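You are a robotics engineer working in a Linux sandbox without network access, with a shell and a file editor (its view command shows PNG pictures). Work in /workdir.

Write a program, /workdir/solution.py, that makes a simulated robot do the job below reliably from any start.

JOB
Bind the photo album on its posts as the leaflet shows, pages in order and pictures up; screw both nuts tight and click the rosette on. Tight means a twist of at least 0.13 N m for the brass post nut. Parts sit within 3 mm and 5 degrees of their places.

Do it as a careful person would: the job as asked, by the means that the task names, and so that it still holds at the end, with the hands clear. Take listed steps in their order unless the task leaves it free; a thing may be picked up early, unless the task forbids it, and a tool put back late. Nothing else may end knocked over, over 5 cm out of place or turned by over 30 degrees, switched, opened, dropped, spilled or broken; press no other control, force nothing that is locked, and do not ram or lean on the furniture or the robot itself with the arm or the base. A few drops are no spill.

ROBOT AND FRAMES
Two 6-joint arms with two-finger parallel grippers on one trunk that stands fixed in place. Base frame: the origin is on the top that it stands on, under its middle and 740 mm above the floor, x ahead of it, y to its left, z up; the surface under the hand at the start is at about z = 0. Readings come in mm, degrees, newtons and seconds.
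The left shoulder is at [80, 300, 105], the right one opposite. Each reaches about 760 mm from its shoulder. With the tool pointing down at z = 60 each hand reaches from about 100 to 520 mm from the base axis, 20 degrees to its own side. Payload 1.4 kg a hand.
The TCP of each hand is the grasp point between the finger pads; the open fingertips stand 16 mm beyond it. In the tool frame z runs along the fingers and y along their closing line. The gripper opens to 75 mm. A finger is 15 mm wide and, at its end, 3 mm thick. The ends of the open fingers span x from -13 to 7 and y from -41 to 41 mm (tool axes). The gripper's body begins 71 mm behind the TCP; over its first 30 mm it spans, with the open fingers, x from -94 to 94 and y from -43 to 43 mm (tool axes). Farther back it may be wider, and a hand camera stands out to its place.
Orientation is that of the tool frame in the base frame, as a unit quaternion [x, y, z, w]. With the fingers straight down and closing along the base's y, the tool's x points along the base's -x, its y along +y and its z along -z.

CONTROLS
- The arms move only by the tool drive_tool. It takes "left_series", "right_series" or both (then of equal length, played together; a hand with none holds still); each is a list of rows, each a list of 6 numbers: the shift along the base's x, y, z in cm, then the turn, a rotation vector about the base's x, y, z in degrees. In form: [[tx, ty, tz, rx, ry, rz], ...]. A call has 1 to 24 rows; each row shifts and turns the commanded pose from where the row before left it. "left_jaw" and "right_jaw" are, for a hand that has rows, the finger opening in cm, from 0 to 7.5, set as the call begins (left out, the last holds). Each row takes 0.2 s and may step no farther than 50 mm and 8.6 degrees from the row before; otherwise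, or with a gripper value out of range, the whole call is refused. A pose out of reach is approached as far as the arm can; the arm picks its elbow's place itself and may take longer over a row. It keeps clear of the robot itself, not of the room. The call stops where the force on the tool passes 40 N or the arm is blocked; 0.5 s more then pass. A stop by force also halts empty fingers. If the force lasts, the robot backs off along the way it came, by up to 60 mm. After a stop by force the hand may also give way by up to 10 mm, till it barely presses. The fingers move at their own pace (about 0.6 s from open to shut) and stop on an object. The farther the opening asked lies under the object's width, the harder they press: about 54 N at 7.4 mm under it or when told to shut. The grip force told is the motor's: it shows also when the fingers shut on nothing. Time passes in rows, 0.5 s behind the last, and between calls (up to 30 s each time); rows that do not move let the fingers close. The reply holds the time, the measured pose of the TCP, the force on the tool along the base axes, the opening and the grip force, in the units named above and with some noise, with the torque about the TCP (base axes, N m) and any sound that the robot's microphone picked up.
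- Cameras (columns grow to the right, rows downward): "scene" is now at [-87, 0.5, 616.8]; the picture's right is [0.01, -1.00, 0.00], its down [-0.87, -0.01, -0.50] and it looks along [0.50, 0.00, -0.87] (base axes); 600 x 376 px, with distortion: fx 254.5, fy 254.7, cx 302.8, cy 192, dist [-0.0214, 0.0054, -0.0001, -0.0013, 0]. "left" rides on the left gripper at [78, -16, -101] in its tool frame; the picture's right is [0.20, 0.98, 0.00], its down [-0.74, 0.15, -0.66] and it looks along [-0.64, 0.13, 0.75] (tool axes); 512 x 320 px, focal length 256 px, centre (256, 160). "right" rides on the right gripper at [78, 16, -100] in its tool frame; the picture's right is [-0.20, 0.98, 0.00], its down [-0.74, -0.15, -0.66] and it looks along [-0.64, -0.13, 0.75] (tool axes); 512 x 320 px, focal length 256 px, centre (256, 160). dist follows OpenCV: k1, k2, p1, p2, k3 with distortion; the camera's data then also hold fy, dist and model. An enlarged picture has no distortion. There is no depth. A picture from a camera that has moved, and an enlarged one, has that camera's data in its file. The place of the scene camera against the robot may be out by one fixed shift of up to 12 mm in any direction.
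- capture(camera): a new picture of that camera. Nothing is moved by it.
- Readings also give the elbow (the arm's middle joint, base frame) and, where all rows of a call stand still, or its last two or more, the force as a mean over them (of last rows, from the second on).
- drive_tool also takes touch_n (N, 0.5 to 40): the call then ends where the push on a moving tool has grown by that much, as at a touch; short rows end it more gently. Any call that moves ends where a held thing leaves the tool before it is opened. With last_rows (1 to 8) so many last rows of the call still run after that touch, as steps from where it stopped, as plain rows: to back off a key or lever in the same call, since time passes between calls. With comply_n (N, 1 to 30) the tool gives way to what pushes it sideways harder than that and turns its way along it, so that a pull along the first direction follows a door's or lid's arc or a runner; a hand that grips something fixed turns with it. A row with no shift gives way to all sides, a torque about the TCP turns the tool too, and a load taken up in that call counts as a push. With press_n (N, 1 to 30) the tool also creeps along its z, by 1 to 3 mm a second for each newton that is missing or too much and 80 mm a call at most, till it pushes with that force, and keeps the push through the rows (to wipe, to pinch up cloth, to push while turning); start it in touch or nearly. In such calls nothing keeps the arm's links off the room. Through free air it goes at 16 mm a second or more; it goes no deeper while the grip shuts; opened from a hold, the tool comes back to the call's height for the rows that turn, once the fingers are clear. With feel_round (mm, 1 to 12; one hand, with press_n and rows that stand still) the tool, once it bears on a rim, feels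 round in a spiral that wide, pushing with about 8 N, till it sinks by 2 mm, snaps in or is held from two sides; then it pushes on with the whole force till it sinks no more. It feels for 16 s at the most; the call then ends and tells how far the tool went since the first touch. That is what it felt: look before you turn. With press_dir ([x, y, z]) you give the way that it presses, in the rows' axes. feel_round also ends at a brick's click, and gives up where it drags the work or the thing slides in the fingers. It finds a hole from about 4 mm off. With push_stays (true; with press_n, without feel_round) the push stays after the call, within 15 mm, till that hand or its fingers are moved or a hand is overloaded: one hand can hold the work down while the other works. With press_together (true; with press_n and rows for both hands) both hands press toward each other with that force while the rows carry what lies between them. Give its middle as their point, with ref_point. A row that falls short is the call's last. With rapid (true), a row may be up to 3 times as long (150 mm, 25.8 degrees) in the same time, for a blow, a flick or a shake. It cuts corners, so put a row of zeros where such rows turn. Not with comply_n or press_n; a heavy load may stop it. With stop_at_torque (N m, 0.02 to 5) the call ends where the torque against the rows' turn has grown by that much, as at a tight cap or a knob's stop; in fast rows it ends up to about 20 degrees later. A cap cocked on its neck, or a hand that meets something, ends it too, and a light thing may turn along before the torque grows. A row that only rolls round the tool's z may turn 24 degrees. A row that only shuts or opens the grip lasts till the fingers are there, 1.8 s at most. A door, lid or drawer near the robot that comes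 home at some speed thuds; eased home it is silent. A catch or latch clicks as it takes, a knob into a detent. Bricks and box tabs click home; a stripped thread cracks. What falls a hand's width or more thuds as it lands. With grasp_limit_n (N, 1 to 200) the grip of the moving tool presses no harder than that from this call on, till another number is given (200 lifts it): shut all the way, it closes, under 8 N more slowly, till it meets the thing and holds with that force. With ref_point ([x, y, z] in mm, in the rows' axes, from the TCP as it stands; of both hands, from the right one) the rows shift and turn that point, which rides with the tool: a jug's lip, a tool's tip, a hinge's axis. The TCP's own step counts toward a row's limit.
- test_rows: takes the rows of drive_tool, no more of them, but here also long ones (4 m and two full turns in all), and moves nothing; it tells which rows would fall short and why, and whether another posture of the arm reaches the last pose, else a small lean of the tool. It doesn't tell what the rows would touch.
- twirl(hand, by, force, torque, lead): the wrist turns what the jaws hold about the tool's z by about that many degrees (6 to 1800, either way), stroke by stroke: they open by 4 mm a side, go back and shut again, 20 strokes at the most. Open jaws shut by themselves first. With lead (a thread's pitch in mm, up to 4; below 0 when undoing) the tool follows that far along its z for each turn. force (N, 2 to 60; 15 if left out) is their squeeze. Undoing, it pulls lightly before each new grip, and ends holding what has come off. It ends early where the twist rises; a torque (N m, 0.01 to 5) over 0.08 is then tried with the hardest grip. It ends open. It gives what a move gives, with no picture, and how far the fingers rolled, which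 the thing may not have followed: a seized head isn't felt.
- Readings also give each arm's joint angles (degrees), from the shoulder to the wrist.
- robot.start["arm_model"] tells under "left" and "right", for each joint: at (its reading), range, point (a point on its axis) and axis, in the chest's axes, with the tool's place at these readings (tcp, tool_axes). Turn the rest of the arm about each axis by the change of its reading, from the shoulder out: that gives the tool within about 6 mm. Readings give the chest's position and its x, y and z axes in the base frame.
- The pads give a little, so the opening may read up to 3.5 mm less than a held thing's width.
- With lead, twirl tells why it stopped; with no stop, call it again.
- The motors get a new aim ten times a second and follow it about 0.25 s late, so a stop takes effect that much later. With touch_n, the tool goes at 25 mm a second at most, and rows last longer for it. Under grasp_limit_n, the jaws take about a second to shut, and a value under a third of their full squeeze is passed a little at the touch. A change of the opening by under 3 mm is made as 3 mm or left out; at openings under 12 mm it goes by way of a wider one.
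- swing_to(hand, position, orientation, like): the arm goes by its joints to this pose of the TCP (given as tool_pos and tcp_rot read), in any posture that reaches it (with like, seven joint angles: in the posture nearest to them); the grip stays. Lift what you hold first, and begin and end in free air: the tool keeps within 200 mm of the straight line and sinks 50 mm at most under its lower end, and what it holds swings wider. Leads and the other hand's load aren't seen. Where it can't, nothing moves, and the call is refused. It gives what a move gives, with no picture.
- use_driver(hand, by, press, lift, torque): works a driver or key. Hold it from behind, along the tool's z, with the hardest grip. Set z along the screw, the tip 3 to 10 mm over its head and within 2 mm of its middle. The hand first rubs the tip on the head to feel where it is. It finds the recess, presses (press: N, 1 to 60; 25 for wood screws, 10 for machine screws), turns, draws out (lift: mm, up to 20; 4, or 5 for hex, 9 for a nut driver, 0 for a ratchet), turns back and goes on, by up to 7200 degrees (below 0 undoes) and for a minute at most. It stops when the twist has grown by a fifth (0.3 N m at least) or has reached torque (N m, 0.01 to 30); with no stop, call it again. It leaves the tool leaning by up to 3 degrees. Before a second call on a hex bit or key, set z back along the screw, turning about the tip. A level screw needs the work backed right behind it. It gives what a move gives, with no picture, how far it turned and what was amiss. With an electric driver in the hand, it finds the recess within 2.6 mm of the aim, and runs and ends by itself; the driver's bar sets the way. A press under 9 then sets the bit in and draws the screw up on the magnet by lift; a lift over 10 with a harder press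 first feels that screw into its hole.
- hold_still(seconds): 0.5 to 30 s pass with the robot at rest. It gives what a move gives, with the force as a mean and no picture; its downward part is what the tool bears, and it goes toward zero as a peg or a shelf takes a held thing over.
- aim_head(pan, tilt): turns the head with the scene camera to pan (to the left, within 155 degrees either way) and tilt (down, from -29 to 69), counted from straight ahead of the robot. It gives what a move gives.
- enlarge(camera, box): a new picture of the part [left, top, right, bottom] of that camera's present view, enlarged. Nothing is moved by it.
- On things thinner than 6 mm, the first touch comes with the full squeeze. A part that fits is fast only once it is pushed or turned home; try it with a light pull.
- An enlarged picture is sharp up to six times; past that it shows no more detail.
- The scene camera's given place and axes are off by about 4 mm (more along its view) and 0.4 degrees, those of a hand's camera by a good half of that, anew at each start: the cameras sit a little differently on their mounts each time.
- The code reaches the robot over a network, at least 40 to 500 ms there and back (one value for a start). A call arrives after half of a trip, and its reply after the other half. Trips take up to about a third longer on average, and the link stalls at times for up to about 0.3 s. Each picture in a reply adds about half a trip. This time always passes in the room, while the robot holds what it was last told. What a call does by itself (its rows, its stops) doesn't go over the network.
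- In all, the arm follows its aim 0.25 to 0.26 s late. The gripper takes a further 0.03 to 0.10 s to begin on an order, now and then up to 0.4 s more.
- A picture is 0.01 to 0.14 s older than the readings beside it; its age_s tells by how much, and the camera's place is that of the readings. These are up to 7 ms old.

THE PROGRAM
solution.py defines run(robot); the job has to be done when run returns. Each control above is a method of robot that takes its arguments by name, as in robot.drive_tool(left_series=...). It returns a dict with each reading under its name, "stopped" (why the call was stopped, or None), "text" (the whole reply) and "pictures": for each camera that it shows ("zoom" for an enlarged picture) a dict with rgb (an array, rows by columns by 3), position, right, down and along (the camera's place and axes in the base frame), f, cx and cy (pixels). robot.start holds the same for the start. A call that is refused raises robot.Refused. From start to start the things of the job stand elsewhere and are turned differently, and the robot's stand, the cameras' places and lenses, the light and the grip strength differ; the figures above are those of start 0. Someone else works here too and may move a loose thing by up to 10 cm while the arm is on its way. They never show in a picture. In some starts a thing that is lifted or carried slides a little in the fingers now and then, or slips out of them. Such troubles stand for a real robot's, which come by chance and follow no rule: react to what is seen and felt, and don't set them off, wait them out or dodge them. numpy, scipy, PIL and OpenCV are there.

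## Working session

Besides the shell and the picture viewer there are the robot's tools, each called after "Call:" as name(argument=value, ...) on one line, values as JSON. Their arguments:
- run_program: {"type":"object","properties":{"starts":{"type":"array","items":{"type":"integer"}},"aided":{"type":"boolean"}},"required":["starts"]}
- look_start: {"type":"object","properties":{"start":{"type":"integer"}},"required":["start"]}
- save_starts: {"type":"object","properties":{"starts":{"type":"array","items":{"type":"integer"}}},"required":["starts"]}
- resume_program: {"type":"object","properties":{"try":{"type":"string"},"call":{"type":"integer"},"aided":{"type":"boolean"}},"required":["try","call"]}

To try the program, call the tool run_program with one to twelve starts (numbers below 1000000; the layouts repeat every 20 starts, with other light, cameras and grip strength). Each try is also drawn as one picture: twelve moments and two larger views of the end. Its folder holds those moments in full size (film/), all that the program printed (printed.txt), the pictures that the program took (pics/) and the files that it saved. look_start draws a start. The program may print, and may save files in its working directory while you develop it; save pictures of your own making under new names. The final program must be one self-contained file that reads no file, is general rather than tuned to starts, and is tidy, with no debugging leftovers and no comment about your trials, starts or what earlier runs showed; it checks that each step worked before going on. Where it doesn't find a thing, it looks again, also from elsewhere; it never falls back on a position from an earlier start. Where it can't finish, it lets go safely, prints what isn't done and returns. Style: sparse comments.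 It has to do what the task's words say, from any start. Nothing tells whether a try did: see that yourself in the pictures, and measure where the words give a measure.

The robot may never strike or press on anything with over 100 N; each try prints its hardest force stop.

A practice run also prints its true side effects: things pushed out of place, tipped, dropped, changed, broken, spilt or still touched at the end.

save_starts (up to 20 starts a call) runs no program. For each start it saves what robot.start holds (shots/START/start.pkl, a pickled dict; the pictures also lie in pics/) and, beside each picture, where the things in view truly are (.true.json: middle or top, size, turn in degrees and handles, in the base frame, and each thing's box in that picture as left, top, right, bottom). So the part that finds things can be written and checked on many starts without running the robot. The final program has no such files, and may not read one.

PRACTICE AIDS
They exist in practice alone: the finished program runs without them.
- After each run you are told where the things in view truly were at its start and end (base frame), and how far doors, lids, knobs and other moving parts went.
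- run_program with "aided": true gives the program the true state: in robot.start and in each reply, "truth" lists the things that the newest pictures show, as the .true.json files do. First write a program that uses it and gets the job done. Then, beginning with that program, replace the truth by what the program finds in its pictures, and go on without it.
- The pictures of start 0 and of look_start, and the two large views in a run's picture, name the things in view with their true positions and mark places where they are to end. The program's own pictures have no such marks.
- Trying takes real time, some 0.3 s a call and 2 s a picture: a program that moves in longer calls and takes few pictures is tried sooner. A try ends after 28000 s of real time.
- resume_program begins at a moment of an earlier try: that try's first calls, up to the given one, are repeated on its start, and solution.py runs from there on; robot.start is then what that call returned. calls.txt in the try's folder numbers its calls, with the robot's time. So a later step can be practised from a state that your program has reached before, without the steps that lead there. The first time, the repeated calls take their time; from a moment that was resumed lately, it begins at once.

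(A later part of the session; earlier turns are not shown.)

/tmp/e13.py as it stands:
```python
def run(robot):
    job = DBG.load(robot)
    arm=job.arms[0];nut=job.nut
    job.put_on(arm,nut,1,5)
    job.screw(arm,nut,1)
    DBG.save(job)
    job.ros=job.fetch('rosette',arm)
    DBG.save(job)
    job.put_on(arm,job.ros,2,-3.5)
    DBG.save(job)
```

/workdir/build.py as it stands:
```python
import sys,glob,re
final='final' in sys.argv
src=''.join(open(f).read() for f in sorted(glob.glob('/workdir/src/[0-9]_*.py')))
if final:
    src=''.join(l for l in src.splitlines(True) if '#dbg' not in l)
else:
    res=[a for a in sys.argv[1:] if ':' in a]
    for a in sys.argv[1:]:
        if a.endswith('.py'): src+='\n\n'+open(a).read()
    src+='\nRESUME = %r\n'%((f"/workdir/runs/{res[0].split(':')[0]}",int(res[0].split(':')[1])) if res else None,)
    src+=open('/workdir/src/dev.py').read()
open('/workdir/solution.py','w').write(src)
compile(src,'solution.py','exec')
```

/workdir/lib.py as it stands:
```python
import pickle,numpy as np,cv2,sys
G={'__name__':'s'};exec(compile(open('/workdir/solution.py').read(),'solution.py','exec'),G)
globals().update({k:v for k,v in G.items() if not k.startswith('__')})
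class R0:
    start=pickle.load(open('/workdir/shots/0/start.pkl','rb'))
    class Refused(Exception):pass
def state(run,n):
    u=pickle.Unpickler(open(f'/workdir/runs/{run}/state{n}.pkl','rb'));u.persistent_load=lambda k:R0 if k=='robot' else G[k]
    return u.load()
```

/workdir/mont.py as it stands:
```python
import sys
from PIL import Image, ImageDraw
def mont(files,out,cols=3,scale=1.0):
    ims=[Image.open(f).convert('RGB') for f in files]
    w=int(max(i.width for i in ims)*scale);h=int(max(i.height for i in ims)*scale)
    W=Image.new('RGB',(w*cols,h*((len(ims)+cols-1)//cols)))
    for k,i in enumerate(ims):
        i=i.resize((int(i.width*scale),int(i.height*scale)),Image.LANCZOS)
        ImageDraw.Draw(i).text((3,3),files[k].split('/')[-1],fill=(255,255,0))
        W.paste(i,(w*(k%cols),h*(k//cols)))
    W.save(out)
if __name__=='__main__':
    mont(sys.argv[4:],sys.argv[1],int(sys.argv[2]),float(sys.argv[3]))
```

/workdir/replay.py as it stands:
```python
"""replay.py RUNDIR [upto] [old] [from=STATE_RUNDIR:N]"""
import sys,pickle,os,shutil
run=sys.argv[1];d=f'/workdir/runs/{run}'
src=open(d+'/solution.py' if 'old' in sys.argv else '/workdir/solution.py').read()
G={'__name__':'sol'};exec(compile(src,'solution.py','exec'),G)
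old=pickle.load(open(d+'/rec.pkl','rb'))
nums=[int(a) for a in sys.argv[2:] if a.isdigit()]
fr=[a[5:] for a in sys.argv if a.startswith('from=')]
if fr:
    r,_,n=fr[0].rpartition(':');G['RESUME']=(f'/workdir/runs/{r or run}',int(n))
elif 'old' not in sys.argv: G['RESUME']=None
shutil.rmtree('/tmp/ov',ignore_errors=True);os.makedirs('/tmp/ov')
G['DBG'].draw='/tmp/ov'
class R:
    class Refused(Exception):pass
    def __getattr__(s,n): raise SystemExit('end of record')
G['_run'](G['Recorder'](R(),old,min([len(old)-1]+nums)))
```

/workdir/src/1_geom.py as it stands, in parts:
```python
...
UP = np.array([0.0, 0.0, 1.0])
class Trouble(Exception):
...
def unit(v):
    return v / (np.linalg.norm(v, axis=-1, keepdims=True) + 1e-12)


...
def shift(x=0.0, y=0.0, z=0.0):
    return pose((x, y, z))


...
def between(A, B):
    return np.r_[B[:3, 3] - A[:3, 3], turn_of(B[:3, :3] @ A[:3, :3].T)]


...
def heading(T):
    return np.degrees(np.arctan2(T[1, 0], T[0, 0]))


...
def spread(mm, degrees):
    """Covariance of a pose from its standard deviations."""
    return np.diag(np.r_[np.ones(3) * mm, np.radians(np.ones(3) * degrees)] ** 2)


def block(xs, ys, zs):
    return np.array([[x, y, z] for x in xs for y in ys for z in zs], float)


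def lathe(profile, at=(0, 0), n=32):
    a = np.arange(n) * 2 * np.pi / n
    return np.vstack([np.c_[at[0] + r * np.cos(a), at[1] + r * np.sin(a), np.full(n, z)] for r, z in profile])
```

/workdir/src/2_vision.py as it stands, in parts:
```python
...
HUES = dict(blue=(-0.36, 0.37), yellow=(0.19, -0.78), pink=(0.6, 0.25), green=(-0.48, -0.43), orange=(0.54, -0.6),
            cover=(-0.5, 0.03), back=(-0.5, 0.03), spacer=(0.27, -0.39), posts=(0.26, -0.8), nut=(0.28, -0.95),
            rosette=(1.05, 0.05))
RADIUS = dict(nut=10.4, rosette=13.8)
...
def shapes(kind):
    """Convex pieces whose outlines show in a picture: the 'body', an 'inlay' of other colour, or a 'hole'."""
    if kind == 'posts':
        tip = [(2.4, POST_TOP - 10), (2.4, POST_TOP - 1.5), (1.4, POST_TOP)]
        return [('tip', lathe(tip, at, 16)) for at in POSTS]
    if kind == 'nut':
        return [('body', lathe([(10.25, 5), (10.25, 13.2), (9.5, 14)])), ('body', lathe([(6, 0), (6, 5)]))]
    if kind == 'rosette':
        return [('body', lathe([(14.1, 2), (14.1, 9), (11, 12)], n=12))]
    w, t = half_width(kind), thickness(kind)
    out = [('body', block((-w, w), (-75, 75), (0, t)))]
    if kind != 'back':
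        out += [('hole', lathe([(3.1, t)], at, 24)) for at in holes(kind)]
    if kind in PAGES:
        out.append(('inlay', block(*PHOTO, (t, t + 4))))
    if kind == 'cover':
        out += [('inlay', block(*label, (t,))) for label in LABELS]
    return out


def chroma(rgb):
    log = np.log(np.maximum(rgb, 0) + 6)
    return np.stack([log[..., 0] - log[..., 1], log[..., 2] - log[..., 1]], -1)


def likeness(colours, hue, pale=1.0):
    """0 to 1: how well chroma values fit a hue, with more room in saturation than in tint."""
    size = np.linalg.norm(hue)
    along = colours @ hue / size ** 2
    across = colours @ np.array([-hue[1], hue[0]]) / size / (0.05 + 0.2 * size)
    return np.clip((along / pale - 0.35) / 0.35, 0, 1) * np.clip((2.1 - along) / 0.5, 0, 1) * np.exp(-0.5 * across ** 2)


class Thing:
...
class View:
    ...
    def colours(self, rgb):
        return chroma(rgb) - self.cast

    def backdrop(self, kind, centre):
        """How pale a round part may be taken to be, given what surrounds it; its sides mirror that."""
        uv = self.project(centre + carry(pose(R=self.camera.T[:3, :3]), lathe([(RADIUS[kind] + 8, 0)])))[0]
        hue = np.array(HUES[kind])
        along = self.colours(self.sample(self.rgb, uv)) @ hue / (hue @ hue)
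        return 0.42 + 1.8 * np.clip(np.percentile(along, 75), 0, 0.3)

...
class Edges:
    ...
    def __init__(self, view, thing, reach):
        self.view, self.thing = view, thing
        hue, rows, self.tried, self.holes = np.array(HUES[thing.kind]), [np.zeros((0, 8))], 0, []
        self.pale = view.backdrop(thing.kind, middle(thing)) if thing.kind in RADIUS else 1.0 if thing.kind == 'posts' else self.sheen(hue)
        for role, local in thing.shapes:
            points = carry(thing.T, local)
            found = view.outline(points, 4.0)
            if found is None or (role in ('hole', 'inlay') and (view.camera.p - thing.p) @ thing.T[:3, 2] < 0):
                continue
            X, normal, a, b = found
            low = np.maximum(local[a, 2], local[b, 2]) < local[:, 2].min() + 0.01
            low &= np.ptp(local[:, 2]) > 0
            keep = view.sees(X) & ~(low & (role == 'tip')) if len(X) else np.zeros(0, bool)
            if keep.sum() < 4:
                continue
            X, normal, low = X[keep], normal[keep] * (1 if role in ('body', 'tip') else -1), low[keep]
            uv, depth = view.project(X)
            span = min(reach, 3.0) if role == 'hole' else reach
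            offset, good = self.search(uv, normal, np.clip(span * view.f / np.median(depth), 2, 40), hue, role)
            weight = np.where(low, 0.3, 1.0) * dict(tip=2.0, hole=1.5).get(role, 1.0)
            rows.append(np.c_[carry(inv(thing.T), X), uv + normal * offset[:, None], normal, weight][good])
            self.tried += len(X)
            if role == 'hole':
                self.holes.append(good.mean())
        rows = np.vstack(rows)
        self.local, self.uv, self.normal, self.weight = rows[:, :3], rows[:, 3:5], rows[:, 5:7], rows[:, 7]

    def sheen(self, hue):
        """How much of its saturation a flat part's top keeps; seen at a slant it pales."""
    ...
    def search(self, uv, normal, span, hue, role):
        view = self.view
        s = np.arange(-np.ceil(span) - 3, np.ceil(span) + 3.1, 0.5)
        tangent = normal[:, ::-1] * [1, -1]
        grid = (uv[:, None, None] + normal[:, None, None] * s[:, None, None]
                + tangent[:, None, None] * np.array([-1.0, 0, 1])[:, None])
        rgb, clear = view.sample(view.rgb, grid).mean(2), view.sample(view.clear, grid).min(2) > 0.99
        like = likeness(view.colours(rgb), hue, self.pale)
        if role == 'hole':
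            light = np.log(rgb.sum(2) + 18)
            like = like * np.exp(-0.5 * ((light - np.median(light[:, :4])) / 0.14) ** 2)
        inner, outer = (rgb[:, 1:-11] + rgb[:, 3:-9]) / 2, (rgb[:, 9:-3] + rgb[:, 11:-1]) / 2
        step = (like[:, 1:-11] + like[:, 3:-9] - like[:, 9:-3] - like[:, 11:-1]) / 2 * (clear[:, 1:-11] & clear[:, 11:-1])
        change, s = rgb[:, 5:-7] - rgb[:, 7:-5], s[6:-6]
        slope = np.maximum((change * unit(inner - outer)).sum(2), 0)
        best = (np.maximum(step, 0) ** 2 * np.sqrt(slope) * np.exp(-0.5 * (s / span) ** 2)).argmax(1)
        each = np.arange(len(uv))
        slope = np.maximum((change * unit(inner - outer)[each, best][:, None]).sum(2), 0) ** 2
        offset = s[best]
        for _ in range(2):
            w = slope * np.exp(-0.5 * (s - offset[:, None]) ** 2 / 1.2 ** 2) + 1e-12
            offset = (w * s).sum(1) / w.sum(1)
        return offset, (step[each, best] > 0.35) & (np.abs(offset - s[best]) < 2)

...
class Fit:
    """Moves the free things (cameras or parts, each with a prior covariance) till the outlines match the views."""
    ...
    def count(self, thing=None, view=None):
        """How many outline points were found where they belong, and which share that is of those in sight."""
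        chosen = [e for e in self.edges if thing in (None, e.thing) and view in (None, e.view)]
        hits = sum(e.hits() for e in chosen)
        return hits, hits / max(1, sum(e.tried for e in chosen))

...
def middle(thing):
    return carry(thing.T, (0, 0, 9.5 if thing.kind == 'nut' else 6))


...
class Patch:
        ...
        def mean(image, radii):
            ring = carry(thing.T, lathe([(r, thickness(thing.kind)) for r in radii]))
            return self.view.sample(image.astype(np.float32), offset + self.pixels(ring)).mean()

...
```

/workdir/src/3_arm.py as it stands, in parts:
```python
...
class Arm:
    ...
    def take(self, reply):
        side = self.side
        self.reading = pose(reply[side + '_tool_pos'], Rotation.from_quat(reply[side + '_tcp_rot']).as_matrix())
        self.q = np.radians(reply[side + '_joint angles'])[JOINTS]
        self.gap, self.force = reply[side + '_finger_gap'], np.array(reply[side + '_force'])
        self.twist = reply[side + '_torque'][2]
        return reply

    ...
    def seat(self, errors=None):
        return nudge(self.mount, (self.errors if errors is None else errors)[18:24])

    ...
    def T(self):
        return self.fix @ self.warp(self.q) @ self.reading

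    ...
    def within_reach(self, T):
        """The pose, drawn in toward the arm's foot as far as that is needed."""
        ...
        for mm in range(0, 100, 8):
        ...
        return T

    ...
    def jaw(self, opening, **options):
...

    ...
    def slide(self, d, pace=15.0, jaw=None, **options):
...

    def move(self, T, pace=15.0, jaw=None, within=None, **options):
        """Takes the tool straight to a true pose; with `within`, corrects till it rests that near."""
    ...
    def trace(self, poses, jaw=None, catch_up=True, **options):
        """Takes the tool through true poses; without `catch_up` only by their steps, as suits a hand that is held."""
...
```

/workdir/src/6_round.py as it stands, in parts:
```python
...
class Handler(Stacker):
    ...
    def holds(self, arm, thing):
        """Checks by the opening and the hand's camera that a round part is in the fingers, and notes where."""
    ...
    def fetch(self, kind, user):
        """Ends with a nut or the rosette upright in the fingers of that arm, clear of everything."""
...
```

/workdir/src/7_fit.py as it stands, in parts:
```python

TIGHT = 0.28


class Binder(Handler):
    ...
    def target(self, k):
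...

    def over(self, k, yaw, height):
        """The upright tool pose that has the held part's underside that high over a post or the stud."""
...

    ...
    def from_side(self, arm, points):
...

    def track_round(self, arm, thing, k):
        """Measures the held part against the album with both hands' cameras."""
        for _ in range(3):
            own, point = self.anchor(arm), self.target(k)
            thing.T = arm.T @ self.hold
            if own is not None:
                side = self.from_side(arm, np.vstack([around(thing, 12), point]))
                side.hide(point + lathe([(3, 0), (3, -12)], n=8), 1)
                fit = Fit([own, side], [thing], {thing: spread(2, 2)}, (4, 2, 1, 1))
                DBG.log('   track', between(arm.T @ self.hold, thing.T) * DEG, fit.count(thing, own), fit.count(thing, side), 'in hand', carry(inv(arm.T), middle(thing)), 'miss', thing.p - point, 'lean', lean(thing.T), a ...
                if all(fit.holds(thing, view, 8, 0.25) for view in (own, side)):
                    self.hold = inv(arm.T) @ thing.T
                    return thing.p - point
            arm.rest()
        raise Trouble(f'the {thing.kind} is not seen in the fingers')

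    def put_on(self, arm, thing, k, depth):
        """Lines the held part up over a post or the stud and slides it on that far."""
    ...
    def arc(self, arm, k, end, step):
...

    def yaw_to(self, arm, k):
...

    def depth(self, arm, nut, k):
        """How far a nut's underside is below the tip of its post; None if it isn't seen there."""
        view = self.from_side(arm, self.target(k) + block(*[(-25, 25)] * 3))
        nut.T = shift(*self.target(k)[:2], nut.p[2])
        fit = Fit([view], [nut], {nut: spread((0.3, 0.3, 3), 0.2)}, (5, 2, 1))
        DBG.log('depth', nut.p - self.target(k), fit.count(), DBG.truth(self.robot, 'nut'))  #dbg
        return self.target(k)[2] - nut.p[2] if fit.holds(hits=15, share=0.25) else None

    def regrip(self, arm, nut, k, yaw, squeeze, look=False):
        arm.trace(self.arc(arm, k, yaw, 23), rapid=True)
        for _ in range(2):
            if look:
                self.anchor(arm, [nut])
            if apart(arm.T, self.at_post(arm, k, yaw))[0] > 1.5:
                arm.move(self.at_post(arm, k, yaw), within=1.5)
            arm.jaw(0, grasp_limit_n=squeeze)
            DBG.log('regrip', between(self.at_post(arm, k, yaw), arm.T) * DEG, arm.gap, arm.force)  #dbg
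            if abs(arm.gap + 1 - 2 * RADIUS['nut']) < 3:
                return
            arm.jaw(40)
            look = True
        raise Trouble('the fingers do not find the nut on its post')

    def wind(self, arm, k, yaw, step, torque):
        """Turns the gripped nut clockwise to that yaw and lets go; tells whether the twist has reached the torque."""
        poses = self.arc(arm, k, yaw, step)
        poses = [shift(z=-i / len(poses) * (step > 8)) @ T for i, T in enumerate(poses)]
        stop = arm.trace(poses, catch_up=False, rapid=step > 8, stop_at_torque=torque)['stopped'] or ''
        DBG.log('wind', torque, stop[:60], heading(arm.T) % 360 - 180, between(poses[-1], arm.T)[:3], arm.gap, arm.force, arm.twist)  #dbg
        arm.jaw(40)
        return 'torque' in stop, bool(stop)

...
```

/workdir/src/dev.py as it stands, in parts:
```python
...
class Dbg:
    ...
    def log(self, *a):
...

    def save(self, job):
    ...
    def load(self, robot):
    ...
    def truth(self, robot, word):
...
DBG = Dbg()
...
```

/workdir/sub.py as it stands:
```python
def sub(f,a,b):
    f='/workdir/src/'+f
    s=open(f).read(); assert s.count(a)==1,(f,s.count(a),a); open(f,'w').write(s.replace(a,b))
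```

```bash
cd /workdir && python3 replay.py 029_start0 714 old from=028_start0:701 2>&1 | tail -1 | cut -c1-200; ls /tmp/ov; python3 mont.py /tmp/m.png 2 0.7 /tmp/ov/0710.png /tmp/ov/0711.png /tmp/ov/0713.png /tmp/ov/0714.png; grep anchor runs/029_start0/log.txt
```

```text
end of record
0706.png
0707.png
0708.png
0710.png
0711.png
0713.png
0714.png
[710 898s 602r]    anchor [-1.02 -0.59  1.26 -0.06  0.04  0.13] (157, 0.71)
[713 901s 606r]    anchor [-0.6   0.22  0.28 -0.02 -0.04  0.04] (139, 0.73)
[716 903s 609r]    anchor [-0.31 -0.01 -0.19 -0.04 -0.07  0.03] (139, 0.73)
[719 905s 612r]    anchor [-0.2   0.15  0.11 -0.04 -0.06  0.04] (140, 0.73)
```

View /tmp/m.png

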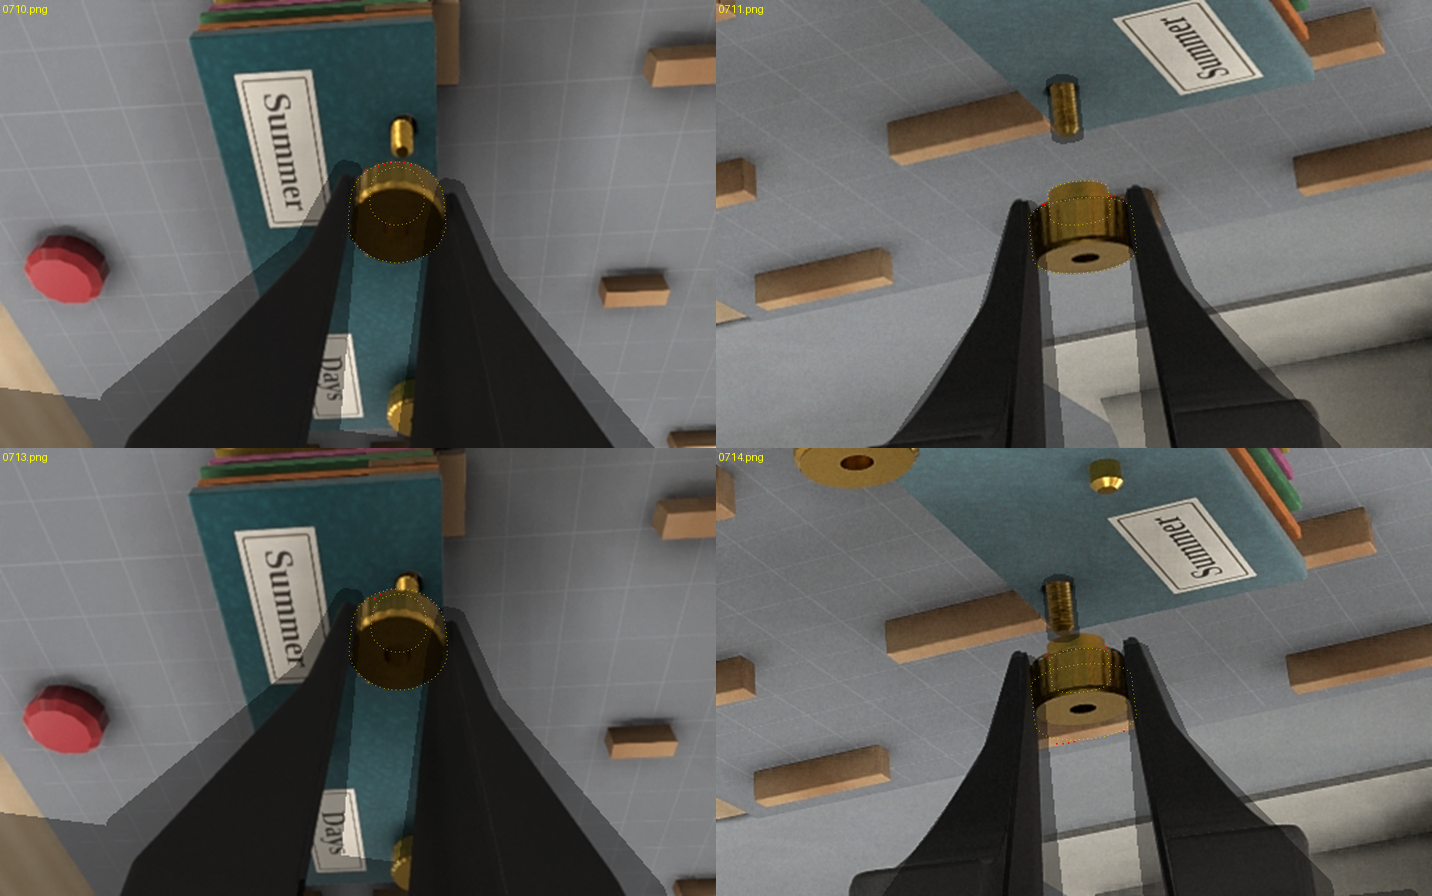

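```bash
cd /workdir && python3 - <<'E'
from sub import sub
sub('2_vision.py',"self.pale = view.backdrop(thing.kind, middle(thing)) if thing.kind in RADIUS else 1.0 if thing.kind == 'posts' else self.sheen(hue)",
"self.pales = (0.42, 1.1) if thing.kind in RADIUS else (1.0,) if thing.kind == 'posts' else (self.sheen(hue),)")
sub('2_vision.py',"like = likeness(view.colours(rgb), hue, self.pale)","like = np.mean([likeness(view.colours(rgb), hue, pale) for pale in self.pales], 0)")
sub('7_fit.py',"""        for _ in range(3):
            own, point""","""        for reach in (2.5, 4, 6):
            own, point""")
sub('7_fit.py',"{thing: spread(2, 2)}, (4, 2, 1, 1))","{thing: spread(2, 2)}, (reach, 2, 1, 1))")
E
python3 build.py 028_start0:701 /tmp/e13.py; python3 replay.py 029_start0 714 from=028_start0:701 2>&1 | tail -5 | cut -c1-200; cat /tmp/t1.py | head -40
```

```text
[710 898s 0r]    anchor [-1.02 -0.59  1.26 -0.06  0.04  0.13] (157, 0.71)
[711 898s 1r]    track [-0.01 -0.59 -0.74 -0.66  0.01  0.01] (26, 0.43) (32, 0.51) in hand [-2.05  0.52 11.36] miss [-1.64 -2.24 12.91] lean 0.63 [-4.   2.8 -2.4]
[713 901s 1r]    anchor [-0.6   0.22  0.28 -0.02 -0.04  0.04] (139, 0.73)
[714 901s 1r]    track [ 0.3   1.62  2.11  0.36 -0.4   0.02] (23, 0.38) (10, 0.16) in hand [-0.48  0.33  9.25] miss [-2.17  1.58  5.22] lean 0.3 [ 1.  -1.1  0.2]
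end of record
exec(open('/tmp/rd.py').read())
import time,io,contextlib
ims=[]
for s in (0,4,11,14,18,13):
    d=load(s)
    views=[]
    for kk,t,v in d:
        if kk=='tile': continue
        if kk=='scene': views=[]
        k='nut' if 'nut' in t['name'] else 'rosette'
        c=np.array(t['centre'],float)
        f=spot_round(v,k,c[0]+np.array([-15,15]),c[1]+np.array([-15,15]))
        if not f or (s,kk,t['centre'][0])==(4,'scene',202): continue
        views.append(v)
        b=io.StringIO()
        with contextlib.redirect_stdout(b): r=read_round(k,views,f[0])
        L=b.getvalue().splitlines()
        print(s,kk,c[2],t['tilt'],len(views),L[-3][14:],L[-1][16:])
        if r is None: continue
        P=Patch(v,k,middle(r))
        im=np.clip(P.rgb*1.3,0,255).astype('u1')[20:-20,20:-20];im=cv2.resize(im,None,fx=1.5,fy=1.5)
        for _,pts in r.shapes:
            o=v.outline(carry(r.T,pts),3)
            for u in P.pixels(o[0]): cv2.circle(im,tuple(((u-20+.5)*1.5-.5).round().astype(int)),0,(0,255,255),-1)
        cv2.putText(im,f'{s} {kk}',(2,12),0,0.4,(255,255,255));ims.append(im)
n=8
while len(ims)%n: ims.append(np.zeros_like(ims[0]))
cv2.imwrite('/tmp/m.png',np.vstack([np.hstack(ims[i:i+n]) for i in range(0,len(ims),n)])[...,::-1])
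```

```bash
cd /workdir && python3 - <<'E'
from lib import *
rec=pickle.load(open('runs/029_start0/rec.pkl','rb'))
p=rec[714][2]['pictures']['zoom'];im=cv2.imdecode(p['rgb'],1).astype('f4')
job=state('028_start0',701);cast=job.arms[1].cast
c=chroma(im)-cast;hue=np.array(HUES['nut'])
for v in range(178,222,3): print(v,im[v,258].round(),c[v,258].round(2),round(float(c[v,258]@hue/(hue@hue)),2),[round(float(likeness(c[v,258],hue,p)),2) for p in (.42,1.1)])
print(cast)
E
```

```text
178 [98. 76. 43.] [ 0.25 -0.53] 0.58 [0.94, 0.48]
181 [100.  80.  46.] [ 0.22 -0.52] 0.56 [0.97, 0.45]
184 [28. 17.  2.] [ 0.4  -1.07] 1.15 [0.95, 0.95]
187 [4. 0. 0.] [ 0.52 -0.01] 0.16 [0.01, 0.0]
190 [104.  88.  58.] [ 0.17 -0.4 ] 0.43 [0.98, 0.13]
193 [102.  81.  47.] [ 0.23 -0.51] 0.56 [0.96, 0.43]
196 [103.  83.  50.] [ 0.21 -0.48] 0.52 [0.96, 0.35]
199 [88. 66. 43.] [ 0.28 -0.4 ] 0.47 [0.82, 0.17]
202 [111.  84.  58.] [ 0.27 -0.36] 0.42 [0.81, 0.08]
205 [141. 107.  77.] [ 0.27 -0.32] 0.39 [0.79, 0.01]
208 [135. 108.  85.] [ 0.22 -0.24] 0.3 [0.84, 0.0]
211 [110. 110. 111.] [ 0.01 -0.01] 0.01 [0.0, 0.0]
214 [106. 109. 113.] [-0.02  0.02] -0.02 [0.0, 0.0]
217 [119. 121. 122.] [-0.   -0.01] 0.0 [0.0, 0.0]
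220 [120. 123. 125.] [-0.01  0.  ] -0.0 [0.0, 0.0]
[-0.01  0.01]
```

```bash
cd /workdir && python3 - <<'E'
from sub import sub
sub('2_vision.py',"('body', lathe([(6, 0), (6, 5)]))]","('body', lathe([(6, 0), (6, 5)])), ('hole', lathe([(2.7, 14)], n=16))]")
E
python3 build.py 028_start0:701 /tmp/e13.py; python3 replay.py 029_start0 714 from=028_start0:701 2>&1 | tail -5 | cut -c1-200;  python3 - <<'E'
import cv2,numpy as np
ims=[cv2.imread(f'/tmp/ov/{n:04d}.png') for n in (710,711,713,714)]
cv2.imwrite('/tmp/m.png',np.hstack([cv2.resize(i[170:450,400:680],None,fx=1.2,fy=1.2) for i in ims]))
E
```

```text
[710 898s 1r]    anchor [-1.02 -0.59  1.26 -0.06  0.04  0.13] (157, 0.71)
[711 898s 1r]    track [-0.01 -0.59 -0.74 -0.66  0.01  0.01] (26, 0.43) (32, 0.51) in hand [-2.05  0.52 11.36] miss [-1.64 -2.24 12.91] lean 0.63 [-4.   2.8 -2.4]
[713 901s 1r]    anchor [-0.6   0.22  0.28 -0.02 -0.04  0.04] (139, 0.73)
[714 901s 1r]    track [ 0.3   1.62  2.11  0.36 -0.4   0.02] (23, 0.38) (10, 0.16) in hand [-0.48  0.33  9.25] miss [-2.17  1.58  5.22] lean 0.3 [ 1.  -1.1  0.2]
end of record
```

View /tmp/m.png

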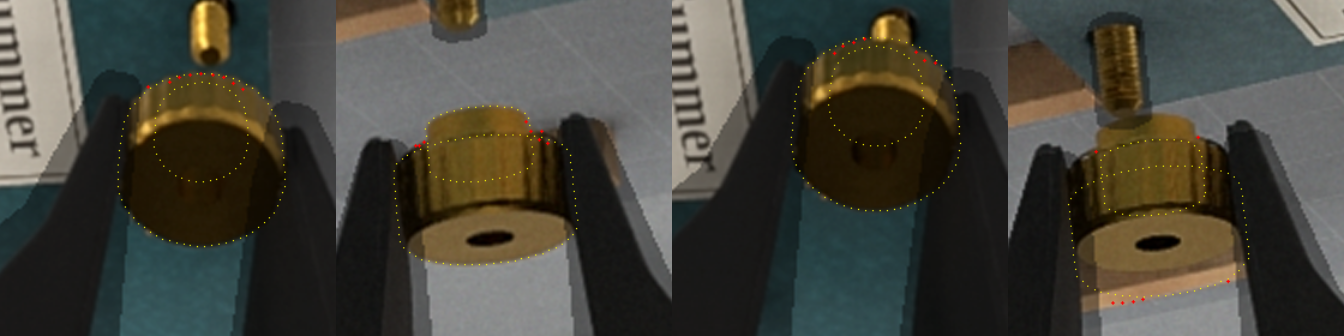

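```bash
cd /workdir && sed -i "s/    job.put_on(arm,nut,1,5)/    nut.shapes=shapes('nut');job.put_on(arm,nut,1,5)/" /tmp/e13.py; python3 build.py 028_start0:701 /tmp/e13.py; python3 replay.py 029_start0 714 from=028_start0:701 2>&1 | tail -5 | cut -c1-200
```

```text
[710 898s 1r]    anchor [-1.02 -0.59  1.26 -0.06  0.04  0.13] (157, 0.71)
[711 898s 1r]    track [ 0.   -0.59 -0.76 -0.33 -0.05  0.02] (35, 0.44) (53, 0.64) in hand [-2.11  0.53 11.38] miss [-1.63 -2.25 12.89] lean 0.3 [-4.   2.8 -2.4]
[713 901s 1r]    anchor [-0.6   0.22  0.28 -0.02 -0.04  0.04] (139, 0.73)
[714 901s 1r]    track [-0.02 -0.43 -0.46 -0.41 -0.31 -0.09] (39, 0.49) (35, 0.46) in hand [-2.48  0.56 11.84] miss [-2.47 -0.48  2.63] lean 0.32 [ 1.  -1.1  0.2]
end of record
```

Call:
resume_program(try="028_start0", call=701, aided=true)

```text
start 0: the program ran to its end; ended at 1067 s after 106 calls; force stops 0; side effects: none; picture: runs/030_start0/film.png
truly, at the start (base frame, mm): blue album page middle [341.0, 282.0, 23.0], turned -90.0 degrees; brown spacer strip middle [255.0, -108.0, 21.0], turned -90.0 degrees; yellow album page middle [515.0, -108.0, 23.0], turned -90.0 degrees; brown spacer strip middle [305.0, -108.0, 21.0], turned -90.0 degrees; pink album page middle [515.0, 282.0, 23.0], turned -90.0 degrees; brown spacer strip middle [355.0, -108.0, 21.0], turned -90.0 degrees; green album page middle [254.0, 282.0, 23.0], turned -90.0 degrees; brown spacer strip middle [455.0, 87.0, 21.0], turned -90.0 degrees; orange album page middle [428.0, -108.0, 23.0], turned -90.0 degrees; brown spacer strip middle [505.0, 87.0, 21.0], turned -90.0 degrees; teal front cover middle [428.0, 282.0, 24.0], turned -90.0 degrees; brass post nut middle [187.0, 244.0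, 10.0], turned -90.0 degrees; brass post nut middle [143.0, 143.0, 7.0], turned 139.0 degrees; red rosette stud middle [239.0, 66.0, 15.0], turned -153.0 degrees; letter e block middle [418.0, -282.0, 21.0], turned -93.0 degrees; heart block middle [344.0, -282.0, 21.0], turned -89.0 degrees
truly, at the end (base frame, mm): blue album page middle [349.0, 88.0, 17.0], turned -90.0 degrees; yellow album page middle [350.0, 88.0, 24.0], turned -90.0 degrees; pink album page middle [350.0, 87.0, 31.0], turned -90.0 degrees; brown spacer strip middle [369.0, 87.0, 33.0], turned -90.0 degrees; green album page middle [350.0, 88.0, 38.0], turned -90.0 degrees; orange album page middle [350.0, 87.0, 45.0], turned -90.0 degrees; brown spacer strip middle [370.0, 87.0, 47.0], turned -91.0 degrees; teal front cover middle [350.0, 88.0, 54.0], turned -90.0 degrees; brass post nut middle [370.0, 137.0, 61.0], turned 166.0 degrees; brass post nut middle [369.0, 37.0, 61.0], turned 24.0 degrees; red rosette stud middle [239.0, 66.0, 15.0], turned -153.0 degrees; teal back cover middle [350.0, 87.0, 37.0], turned -90.0 degrees; grey project board middle [380.0, 87.0, 10.0], turned -90.0 degrees; letter k block middle [270.0, -282.0, 21.0], turned -85.0 degrees; heart block middle [344.0, -282.0, 21.0], turned -89.0 degrees; letter e block middle [418.0, -282.0, 21.0], turned -93.0 degrees
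~^^^^^^^^^^^
  File "solution.py", line 1606, in screw
    raise Trouble('the nut is not on its post')
<run_path>.Trouble: the nut is not on its post
 real 437s
```

```bash
cd /workdir && grep -v -e anchor -e regrip -e evidence -e ' axis' runs/030_start0/log.txt | awk 'NR<12 || !/wind 0.1  /' | cut -c1-190
```

```text
[706 895s 17r] locate right 0 (69, 0.61)
[706 895s 17r] locate right 4 (64, 0.58)
[708 895s 18r] posts [359.33  91.09   9.  ] 0.36 [(15, 1.0), (16, 1.0)] top [-0.14  1.1  41.66 -0.23 -0.29 -0.57] [(306, 0.96), (218, 0.64)]
[711 898s 22r]    track [ 0.02 -0.59 -0.73 -0.52 -0.42 -0.01] (31, 0.39) (54, 0.65) in hand [-2.09  0.48 11.35] miss [-1.21 -2.92 12.47] lean 0.74 [-3.3  1.4 -2.1]
[714 901s 26r]    track [-0.01 -0.44 -0.44  0.21 -0.24 -0.13] (38, 0.47) (35, 0.45) in hand [-2.56  0.56 11.79] miss [-2.94 -1.56  3.45] lean 0.53 [ 0.  -0.7  0.6]
[717 903s 29r]    track [ 0.13 -0.02 -0.02 -0.28  0.2   0.01] (38, 0.47) (33, 0.42) in hand [-2.5   0.71 11.82] miss [-0.79  1.12  2.45] lean 0.5 [-2.9  1.5 -1. ]
[720 905s 32r]    track [ 0.13  0.07  0.21 -0.03 -0.26 -0.03] (42, 0.53) (34, 0.44) in hand [-2.4   0.77 11.61] miss [1.39 0.77 2.41] lean 0.93 [-3.   1.9 -0.6]
[723 908s 35r]    track [-0.03 -0.04 -0.12  0.01  0.46 -0.  ] (38, 0.47) (35, 0.46) in hand [-2.43  0.83 11.73] miss [1.52 0.52 2.76] lean 0.58 [ 2.5 -1.4 -0.3]
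[726 910s 38r]    track [-0.01 -0.22 -0.24 -0.14 -0.31 -0.04] (43, 0.54) (33, 0.43) in hand [-2.63  0.82 11.97] miss [0.23 1.17 1.93] lean 0.67 [-1.5  1.4 -0.4]
[729 912s 42r]    track [ 0.06 -0.07 -0.06 -0.1  -0.12 -0.06] (42, 0.52) (32, 0.42) in hand [-2.67  0.88 12.03] miss [0.01 0.25 2.06] lean 0.9 [-0.4  0.2 -2. ]
[732 914s 45r]    track [-0.01 -0.1  -0.11 -0.08 -0.12 -0.06] (42, 0.52) (31, 0.43) in hand [-2.77  0.88 12.14] miss [-0.3  -0.23  0.08] lean 0.82 [-0.4  0.  -0.1]
[735 917s 52r]    track [-0.05  0.05  0.03  0.1  -0.1  -0.01] (46, 0.57) (47, 0.73) in hand [-2.75  0.8  12.11] miss [-0.24 -0.55 -5.46] lean 1.26 [ 1.9 -2.5  0.4]
[744 933s 85r] depth [ 1.36 -0.45 -6.75] (68, 0.64) [([371.0, 138.0, 65.0], -15.0, 0), ([371.0, 38.0, 61.0], 24.0, 0)]
[750 945s 111r] depth [ 1.15 -0.38 -7.14] (48, 0.45) [([371.0, 138.0, 65.0], 157.0, 0), ([371.0, 38.0, 61.0], 24.0, 0)]
[756 958s 146r] depth [ 1.2  -0.39 -7.52] (47, 0.44) [([371.0, 138.0, 64.0], -33.0, 0), ([371.0, 38.0, 61.0], 24.0, 0)]
[761 970s 181r] depth [ 1.07 -0.35 -7.9 ] (38, 0.36) [([371.0, 138.0, 64.0], 135.0, 0), ([371.0, 38.0, 61.0], 25.0, 0)]
[767 983s 221r] depth [ 0.47 -0.16 -8.26] (26, 0.25) [([371.0, 138.0, 63.0], -53.0, 0), ([371.0, 38.0, 61.0], 25.0, 0)]
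[773 995s 257r] depth [ 0.44 -0.14 -8.7 ] (26, 0.24) [([371.0, 138.0, 63.0], 116.0, 0), ([371.0, 38.0, 61.0], 25.0, 0)]
[778 1007s 297r] depth [ 1.26 -0.41 -9.19] (51, 0.48) [([370.0, 138.0, 63.0], -74.0, 0), ([370.0, 38.0, 61.0], 25.0, 0)]
[784 1020s 333r] depth [ 1.24 -0.41 -9.56] (50, 0.47) [([370.0, 138.0, 62.0], 99.0, 0), ([370.0, 38.0, 61.0], 25.0, 0)]
[789 1031s 359r] depth [ 0.88 -0.29 -9.92] (40, 0.37) [([370.0, 138.0, 62.0], -90.0, 0), ([370.0, 38.0, 61.0], 25.0, 0)]
[795 1043s 391r] depth [  0.18  -0.06 -10.22] (23, 0.21) [([371.0, 138.0, 61.0], 79.0, 0), ([371.0, 38.0, 61.0], 25.0, 0)]
[801 1055s 416r] depth [  0.18  -0.06 -10.58] (22, 0.21) [([371.0, 138.0, 61.0], -109.0, 0), ([371.0, 38.0, 61.0], 25.0, 0)]
[805 1065s 434r] wind 0.1 stopped in row 8 (left hand): the torque grew by the amount  -29.27 [-0.97 -2.56  2.12] 19.5 [-2.   1.6  0.4] -0.09
[807 1066s 437r] depth [  0.     0.   -10.58] (0, 0.0) [([370.0, 137.0, 61.0], 166.0, 0), ([369.0, 37.0, 61.0], 24.0, 0)]
Traceback (most recent call last):
  File "solution.py", line 1752, in run
    _run(rec)
    ~~~~^^^^^
  File "solution.py", line 1627, in run
    job.screw(arm,nut,1)
    ~~~~~~~~~^^^^^^^^^^^
  File "solution.py", line 1606, in screw
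    raise Trouble('the nut is not on its post')
<run_path>.Trouble: the nut is not on its post
```

```bash
cd /workdir && python3 - <<'E'
s=open('src/7_fit.py').read()
a=s.index("    def depth(self");b=s.index("    def regrip(self")
s=s[:a]+'''    def depth(self, arm, thing, k):
        """How far a part's underside is below the tip of its post or stud; 0 if it isn't seen there."""
        tip = self.target(k)
        view = self.from_side(arm, tip + block(*[(-25, 25)] * 3))
        thing.T = shift(*(tip - thing.p)[:2]) @ thing.T
        play, across = spread((0.3, 0.3, 3), 0.2), unit(np.cross(UP, tip - view.camera.p))
        play[:3, :3] += 4 * np.outer(across, across)
        fit = Fit([view], [thing], {thing: play}, (5, 2, 1))
        DBG.log('depth', thing.p - tip, fit.count(), DBG.truth(self.robot, thing.kind))  #dbg
        return (tip[2] - thing.p[2]) * fit.holds(hits=15, share=0.2)

'''+s[b:]
a=s.index("    def wind(self")
s=s[:a]+'''    def wind(self, arm, k, yaw, torque, drop):
        """Turns the gripped nut clockwise to that yaw or till the twist reaches the torque, and lets go."""
        fast = torque <= SNUG
        poses = self.arc(arm, k, yaw, 15 if fast else 3)
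        poses = [shift(z=-drop * i / len(poses)) @ T for i, T in enumerate(poses)]
        stop = arm.trace(poses, catch_up=False, rapid=fast, stop_at_torque=torque)['stopped'] or ''
        DBG.log('wind', torque, stop[:60], heading(arm.T) % 360 - 180, between(poses[-1], arm.T)[:3], arm.gap, arm.force, arm.twist)  #dbg
        arm.jaw(40)
        return stop

    def tighten(self, arm, nut, k):
        """Short pulls under the hardest grip, till two of them meet the torque. A weak grip slips before FIRM."""
        ahead, met = self.yaw_to(arm, k), 0
        for torque in (FIRM,) * 5 + (TIGHT + 0.05,) * 3:
            self.regrip(arm, nut, k, ahead + 70, 200, True)
            met += 'torque' in self.wind(arm, k, ahead + 40, torque, 0)
            if met == 2:
                return True
        return False

    def screw(self, arm, nut, k):
        """Runs a nut down in long strokes under a light grip and tightens it."""
        ahead, drop = self.yaw_to(arm, k), 1.0
        arm.jaw(40)
        for stroke in range(32):
            self.regrip(arm, nut, k, ahead + 95, 25, stroke == 0)
            if self.wind(arm, k, ahead - 95, SNUG, drop) and self.tighten(arm, nut, k):
                break
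            if stroke % 3 == 2:
                drop = 3.0 if 0 < self.depth(arm, nut, k) < 7 else 1.0
        else:
            raise Trouble('a nut does not come tight')
        arm.move(arm.within_reach(shift(z=24) @ arm.T))
        if self.depth(arm, nut, k) < 9:
            raise Trouble('a nut is tight but not down on the cover')
        self.fitted.append(nut)
'''
s=s.replace("TIGHT = 0.28\n","SNUG, TIGHT, FIRM = 0.1, 0.13, 0.28\n")
open('src/7_fit.py','w').write(s)
E
cat > /tmp/e14.py <<'E'
def run(robot):
    job = DBG.load(robot)
    arm=job.arms[0];nut=job.nut;nut.shapes=shapes('nut')
    DBG.n=807;robot.calls+=[None]*106
    old=pickle.load(open('/workdir/runs/030_start0/rec.pkl','rb'))
    arm.take(robot.robot.start);job.arms[1].take(robot.robot.start)
    job.eye=Thing('camera',job.arms[1].T@job.arms[1].seat())
    nut.T=shift(*job.target(1))@shift(z=-10.5)
    job.tighten(arm,nut,1)
    arm.move(arm.within_reach(shift(z=24) @ arm.T))
    job.depth(arm,nut,1);job.fitted.append(nut)
    DBG.save(job)
    job.ros=job.fetch('rosette',arm)
    DBG.save(job)
    job.put_on(arm,job.ros,2,-3.5)
    DBG.save(job)
E
python3 build.py 028_start0:701 /tmp/e14.py
```

```text
(no output)
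```

Call:
resume_program(try="030_start0", call=807, aided=true)

```text
start 0: the program ran to its end; ended at 1133 s after 44 calls; force stops 0; side effects: album rosette is still touched; picture: runs/031_start0/film.png
truly, at the start (base frame, mm): blue album page middle [341.0, 282.0, 23.0], turned -90.0 degrees; brown spacer strip middle [255.0, -108.0, 21.0], turned -90.0 degrees; yellow album page middle [515.0, -108.0, 23.0], turned -90.0 degrees; brown spacer strip middle [305.0, -108.0, 21.0], turned -90.0 degrees; pink album page middle [515.0, 282.0, 23.0], turned -90.0 degrees; brown spacer strip middle [355.0, -108.0, 21.0], turned -90.0 degrees; green album page middle [254.0, 282.0, 23.0], turned -90.0 degrees; brown spacer strip middle [455.0, 87.0, 21.0], turned -90.0 degrees; orange album page middle [428.0, -108.0, 23.0], turned -90.0 degrees; brown spacer strip middle [505.0, 87.0, 21.0], turned -90.0 degrees; teal front cover middle [428.0, 282.0, 24.0], turned -90.0 degrees; brass post nut middle [187.0, 244.0, 10.0], turned -90.0 degrees; brass post nut middle [143.0, 143.0, 7.0], turned 139.0 degrees; red rosette stud middle [239.0, 66.0, 15.0], turned -153.0 degrees; letter e block middle [418.0, -282.0, 21.0], turned -93.0 degrees; heart block middle [344.0, -282.0, 21.0], turned -89.0 degrees
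truly, at the end (base frame, mm): blue album page middle [349.0, 88.0, 17.0], turned -90.0 degrees; yellow album page middle [350.0, 88.0, 24.0], turned -90.0 degrees; pink album page middle [350.0, 87.0, 31.0], turned -90.0 degrees; brown spacer strip middle [369.0, 87.0, 33.0], turned -90.0 degrees; green album page middle [350.0, 88.0, 38.0], turned -90.0 degrees; orange album page middle [350.0, 87.0, 45.0], turned -90.0 degrees; brown spacer strip middle [370.0, 87.0, 47.0], turned -91.0 degrees; teal front cover middle [350.0, 88.0, 54.0], turned -91.0 degrees; brass post nut middle [370.0, 137.0, 61.0], turned 127.0 degrees; brass post nut middle [370.0, 37.0, 61.0], turned 24.0 degrees; red rosette stud middle [339.0, 90.0, 68.0], turned 45.0 degrees; teal back cover middle [350.0, 87.0, 37.0], turned -90.0 degrees; grey project board middle [380.0, 87.0, 10.0], turned -90.0 degrees; letter k block middle [270.0, -282.0, 21.0], turned -85.0 degrees; heart block middle [344.0, -282.0, 21.0], turned -89.0 degrees; letter e block middle [418.0, -282.0, 21.0], turned -93.0 degrees
4  0.32 -1.07 -0.09] (30, 0.75) (29, 0.63) in hand [-0.83  1.02 13.94] miss [-3.56  1.51  1.96] lean 2.34 [ 3.5 -3.2  0.8]
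[851 1132s 491r] SAVED 851
 real 100s
```

```bash
cd /workdir && grep -v -e anchor -e evidence -e ' axis' runs/031_start0/log.txt | cut -c1-190
```

```text
[812 1072s 396r] regrip [ 0.23 -0.72  0.85 -0.21 -0.17  0.11] 19.7 [-2.8  1.2 -0.6]
[813 1077s 413r] wind 0.28  14.72 [ 0.87 -1.72  1.09] 19.5 [-4.7  0.4 -0.5] 0.1
[817 1082s 419r] regrip [-1.02 -1.58 -0.03  0.14  0.07 -0.49] 19.5 [ 3.3 -1.4  1.3]
[818 1086s 437r] wind 0.28 stopped in row 8 (left hand): the torque grew by the amount  23.81 [-1.38 -2.43 -0.07] 19.2 [2.3 0.  1.4] -0.01
[822 1090s 444r] regrip [-0.28 -0.22 -0.68 -0.28  0.13  0.07] 19.7 [ 2.5 -0.5  1.6]
[823 1092s 450r] wind 0.28 stopped in row 3 (left hand): the torque grew by the amount  41.11 [ 0.01 -1.93 -0.43] 19.7 [ 2.6 -0.9  0.6] -0.13
[826 1094s 454r] depth [ -0.12   0.03 -11.65] (76, 0.71) [([370.0, 137.0, 61.0], 127.0, 0), ([370.0, 37.0, 61.0], 24.0, 0)]
[826 1094s 454r] SAVED 826
[828 1100s 458r] plan rosette [249.39  70.11  15.  ] [-0. -0.  1.] left 56.43 0 0 None 0 True
[830 1102s 460r]    round rosette [250.79  70.92  14.68] [-0.  0.  1.] (57, 0.89) 324.62
[832 1104s 462r]    round rosette [250.55  70.5   14.99] [0. 0. 1.] (58, 0.95) 310.24
[834 1108s 463r] at grip [-0.8   0.27  0.06  0.01 -0.08  0.01] [-0.7  1.   2.4]
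[838 1114s 472r] holds 27.0 [-0.14  0.25 12.88] [-0.96 -1.   -0.02  0.27 -0.17 -0.16] (45, 0.98)
[838 1114s 472r] SAVED 838
[843 1126s 482r] locate right 0 (66, 0.6)
[843 1126s 482r] locate right 4 (45, 0.41)
[845 1126s 484r] posts [360.26  91.23   9.  ] 0.16 [(0, 0.0), (0, 0.0)] top [ 0.24  1.5  40.45 -0.13 -0.43 -0.72] [(284, 0.99), (188, 0.63)]
[848 1129s 487r]    track [ 0.5  -0.8  -1.2   0.64 -1.33  0.31] (39, 0.87) (26, 0.49) in hand [-0.88  0.84 14.08] miss [ 2.71 -2.25 18.7 ] lean 1.6 [-2.9  3.2 -0.7]
[851 1132s 491r]    track [ 0.3   0.03  0.14  0.32 -1.07 -0.09] (30, 0.75) (29, 0.63) in hand [-0.83  1.02 13.94] miss [-3.56  1.51  1.96] lean 2.34 [ 3.5 -3.2  0.8]
[851 1132s 491r] SAVED 851
```

```bash
cd /workdir && cat > /tmp/e15.py <<'E'
def run(robot):
    job = DBG.load(robot)
    arm=job.arms[0];thing=job.ros;k=2;yaw=-105
    for i in range(10):
        miss=job.track_round(arm,thing,k)
        if miss[2]<4 and np.linalg.norm(miss[:2])<0.8: break
        arm.slide(between(arm.T, job.over(k, yaw, 2.5)) * [.8, .8, 1, 1, 1, 0], pace=4)
    DBG.save(job)
    for i in range(9):
        r=arm.slide(np.r_[0,0,-2,0,0,0],pace=2)
        DBG.log('push',r['stopped'],arm.T[:3,3],arm.force,arm.gap,r['text'][-200:] if 'ound' in r['text'] else '')
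        try: job.track_round(arm,thing,k)
        except Trouble: pass
        DBG.log('TRUE',DBG.truth(robot,'rosette'))
        if r['stopped'] or arm.force[2]>35: break
    DBG.save(job)
    arm.jaw(45);arm.slide(np.r_[0,0,25,0,0,0]);job.depth(arm,thing,2)
    DBG.save(job)
E
python3 build.py 031_start0:851 /tmp/e15.py; tail -2 runs/031_start0/calls.txt
```

```text
850 1132.6 s enlarge
851 1133.1 s enlarge
```

Call:
resume_program(try="031_start0", call=851, aided=true)

```text
start 0: the program ran to its end; ended at 1165 s after 41 calls; force stops 0; side effects: none; picture: runs/032_start0/film.png
truly, at the start (base frame, mm): blue album page middle [341.0, 282.0, 23.0], turned -90.0 degrees; brown spacer strip middle [255.0, -108.0, 21.0], turned -90.0 degrees; yellow album page middle [515.0, -108.0, 23.0], turned -90.0 degrees; brown spacer strip middle [305.0, -108.0, 21.0], turned -90.0 degrees; pink album page middle [515.0, 282.0, 23.0], turned -90.0 degrees; brown spacer strip middle [355.0, -108.0, 21.0], turned -90.0 degrees; green album page middle [254.0, 282.0, 23.0], turned -90.0 degrees; brown spacer strip middle [455.0, 87.0, 21.0], turned -90.0 degrees; orange album page middle [428.0, -108.0, 23.0], turned -90.0 degrees; brown spacer strip middle [505.0, 87.0, 21.0], turned -90.0 degrees; teal front cover middle [428.0, 282.0, 24.0], turned -90.0 degrees; brass post nut middle [187.0, 244.0, 10.0], turned -90.0 degrees; brass post nut middle [143.0, 143.0, 7.0], turned 139.0 degrees; red rosette stud middle [239.0, 66.0, 15.0], turned -153.0 degrees; letter e block middle [418.0, -282.0, 21.0], turned -93.0 degrees; heart block middle [344.0, -282.0, 21.0], turned -89.0 degrees
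truly, at the end (base frame, mm): blue album page middle [349.0, 88.0, 17.0], turned -90.0 degrees; yellow album page middle [350.0, 88.0, 24.0], turned -90.0 degrees; pink album page middle [350.0, 88.0, 31.0], turned -90.0 degrees; brown spacer strip middle [370.0, 88.0, 33.0], turned -90.0 degrees; green album page middle [350.0, 88.0, 38.0], turned -90.0 degrees; brown spacer strip middle [371.0, 88.0, 40.0], turned -90.0 degrees; orange album page middle [351.0, 88.0, 45.0], turned -90.0 degrees; brown spacer strip middle [370.0, 88.0, 47.0], turned -91.0 degrees; teal front cover middle [351.0, 89.0, 54.0], turned -91.0 degrees; brass post nut middle [370.0, 138.0, 61.0], turned 127.0 degrees; brass post nut middle [370.0, 38.0, 61.0], turned 24.0 degrees; red rosette stud middle [343.0, 89.0, 60.0], turned 45.0 degrees; teal back cover middle [350.0, 88.0, 37.0], turned -90.0 degrees; grey project board middle [380.0, 87.0, 10.0], turned -90.0 degrees; letter k block middle [270.0, -282.0, 21.0], turned -85.0 degrees; heart block middle [344.0, -282.0, 21.0], turned -89.0 degrees
45.0, 0)]
[889 1161s 161r] SAVED 889
[892 1164s 171r] depth [ 0.89 -0.25 -7.04] (79, 1.0) [([343.0, 89.0, 60.0], 45.0, 0)]
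[892 1164s 171r] SAVED 892
 real 74s
```

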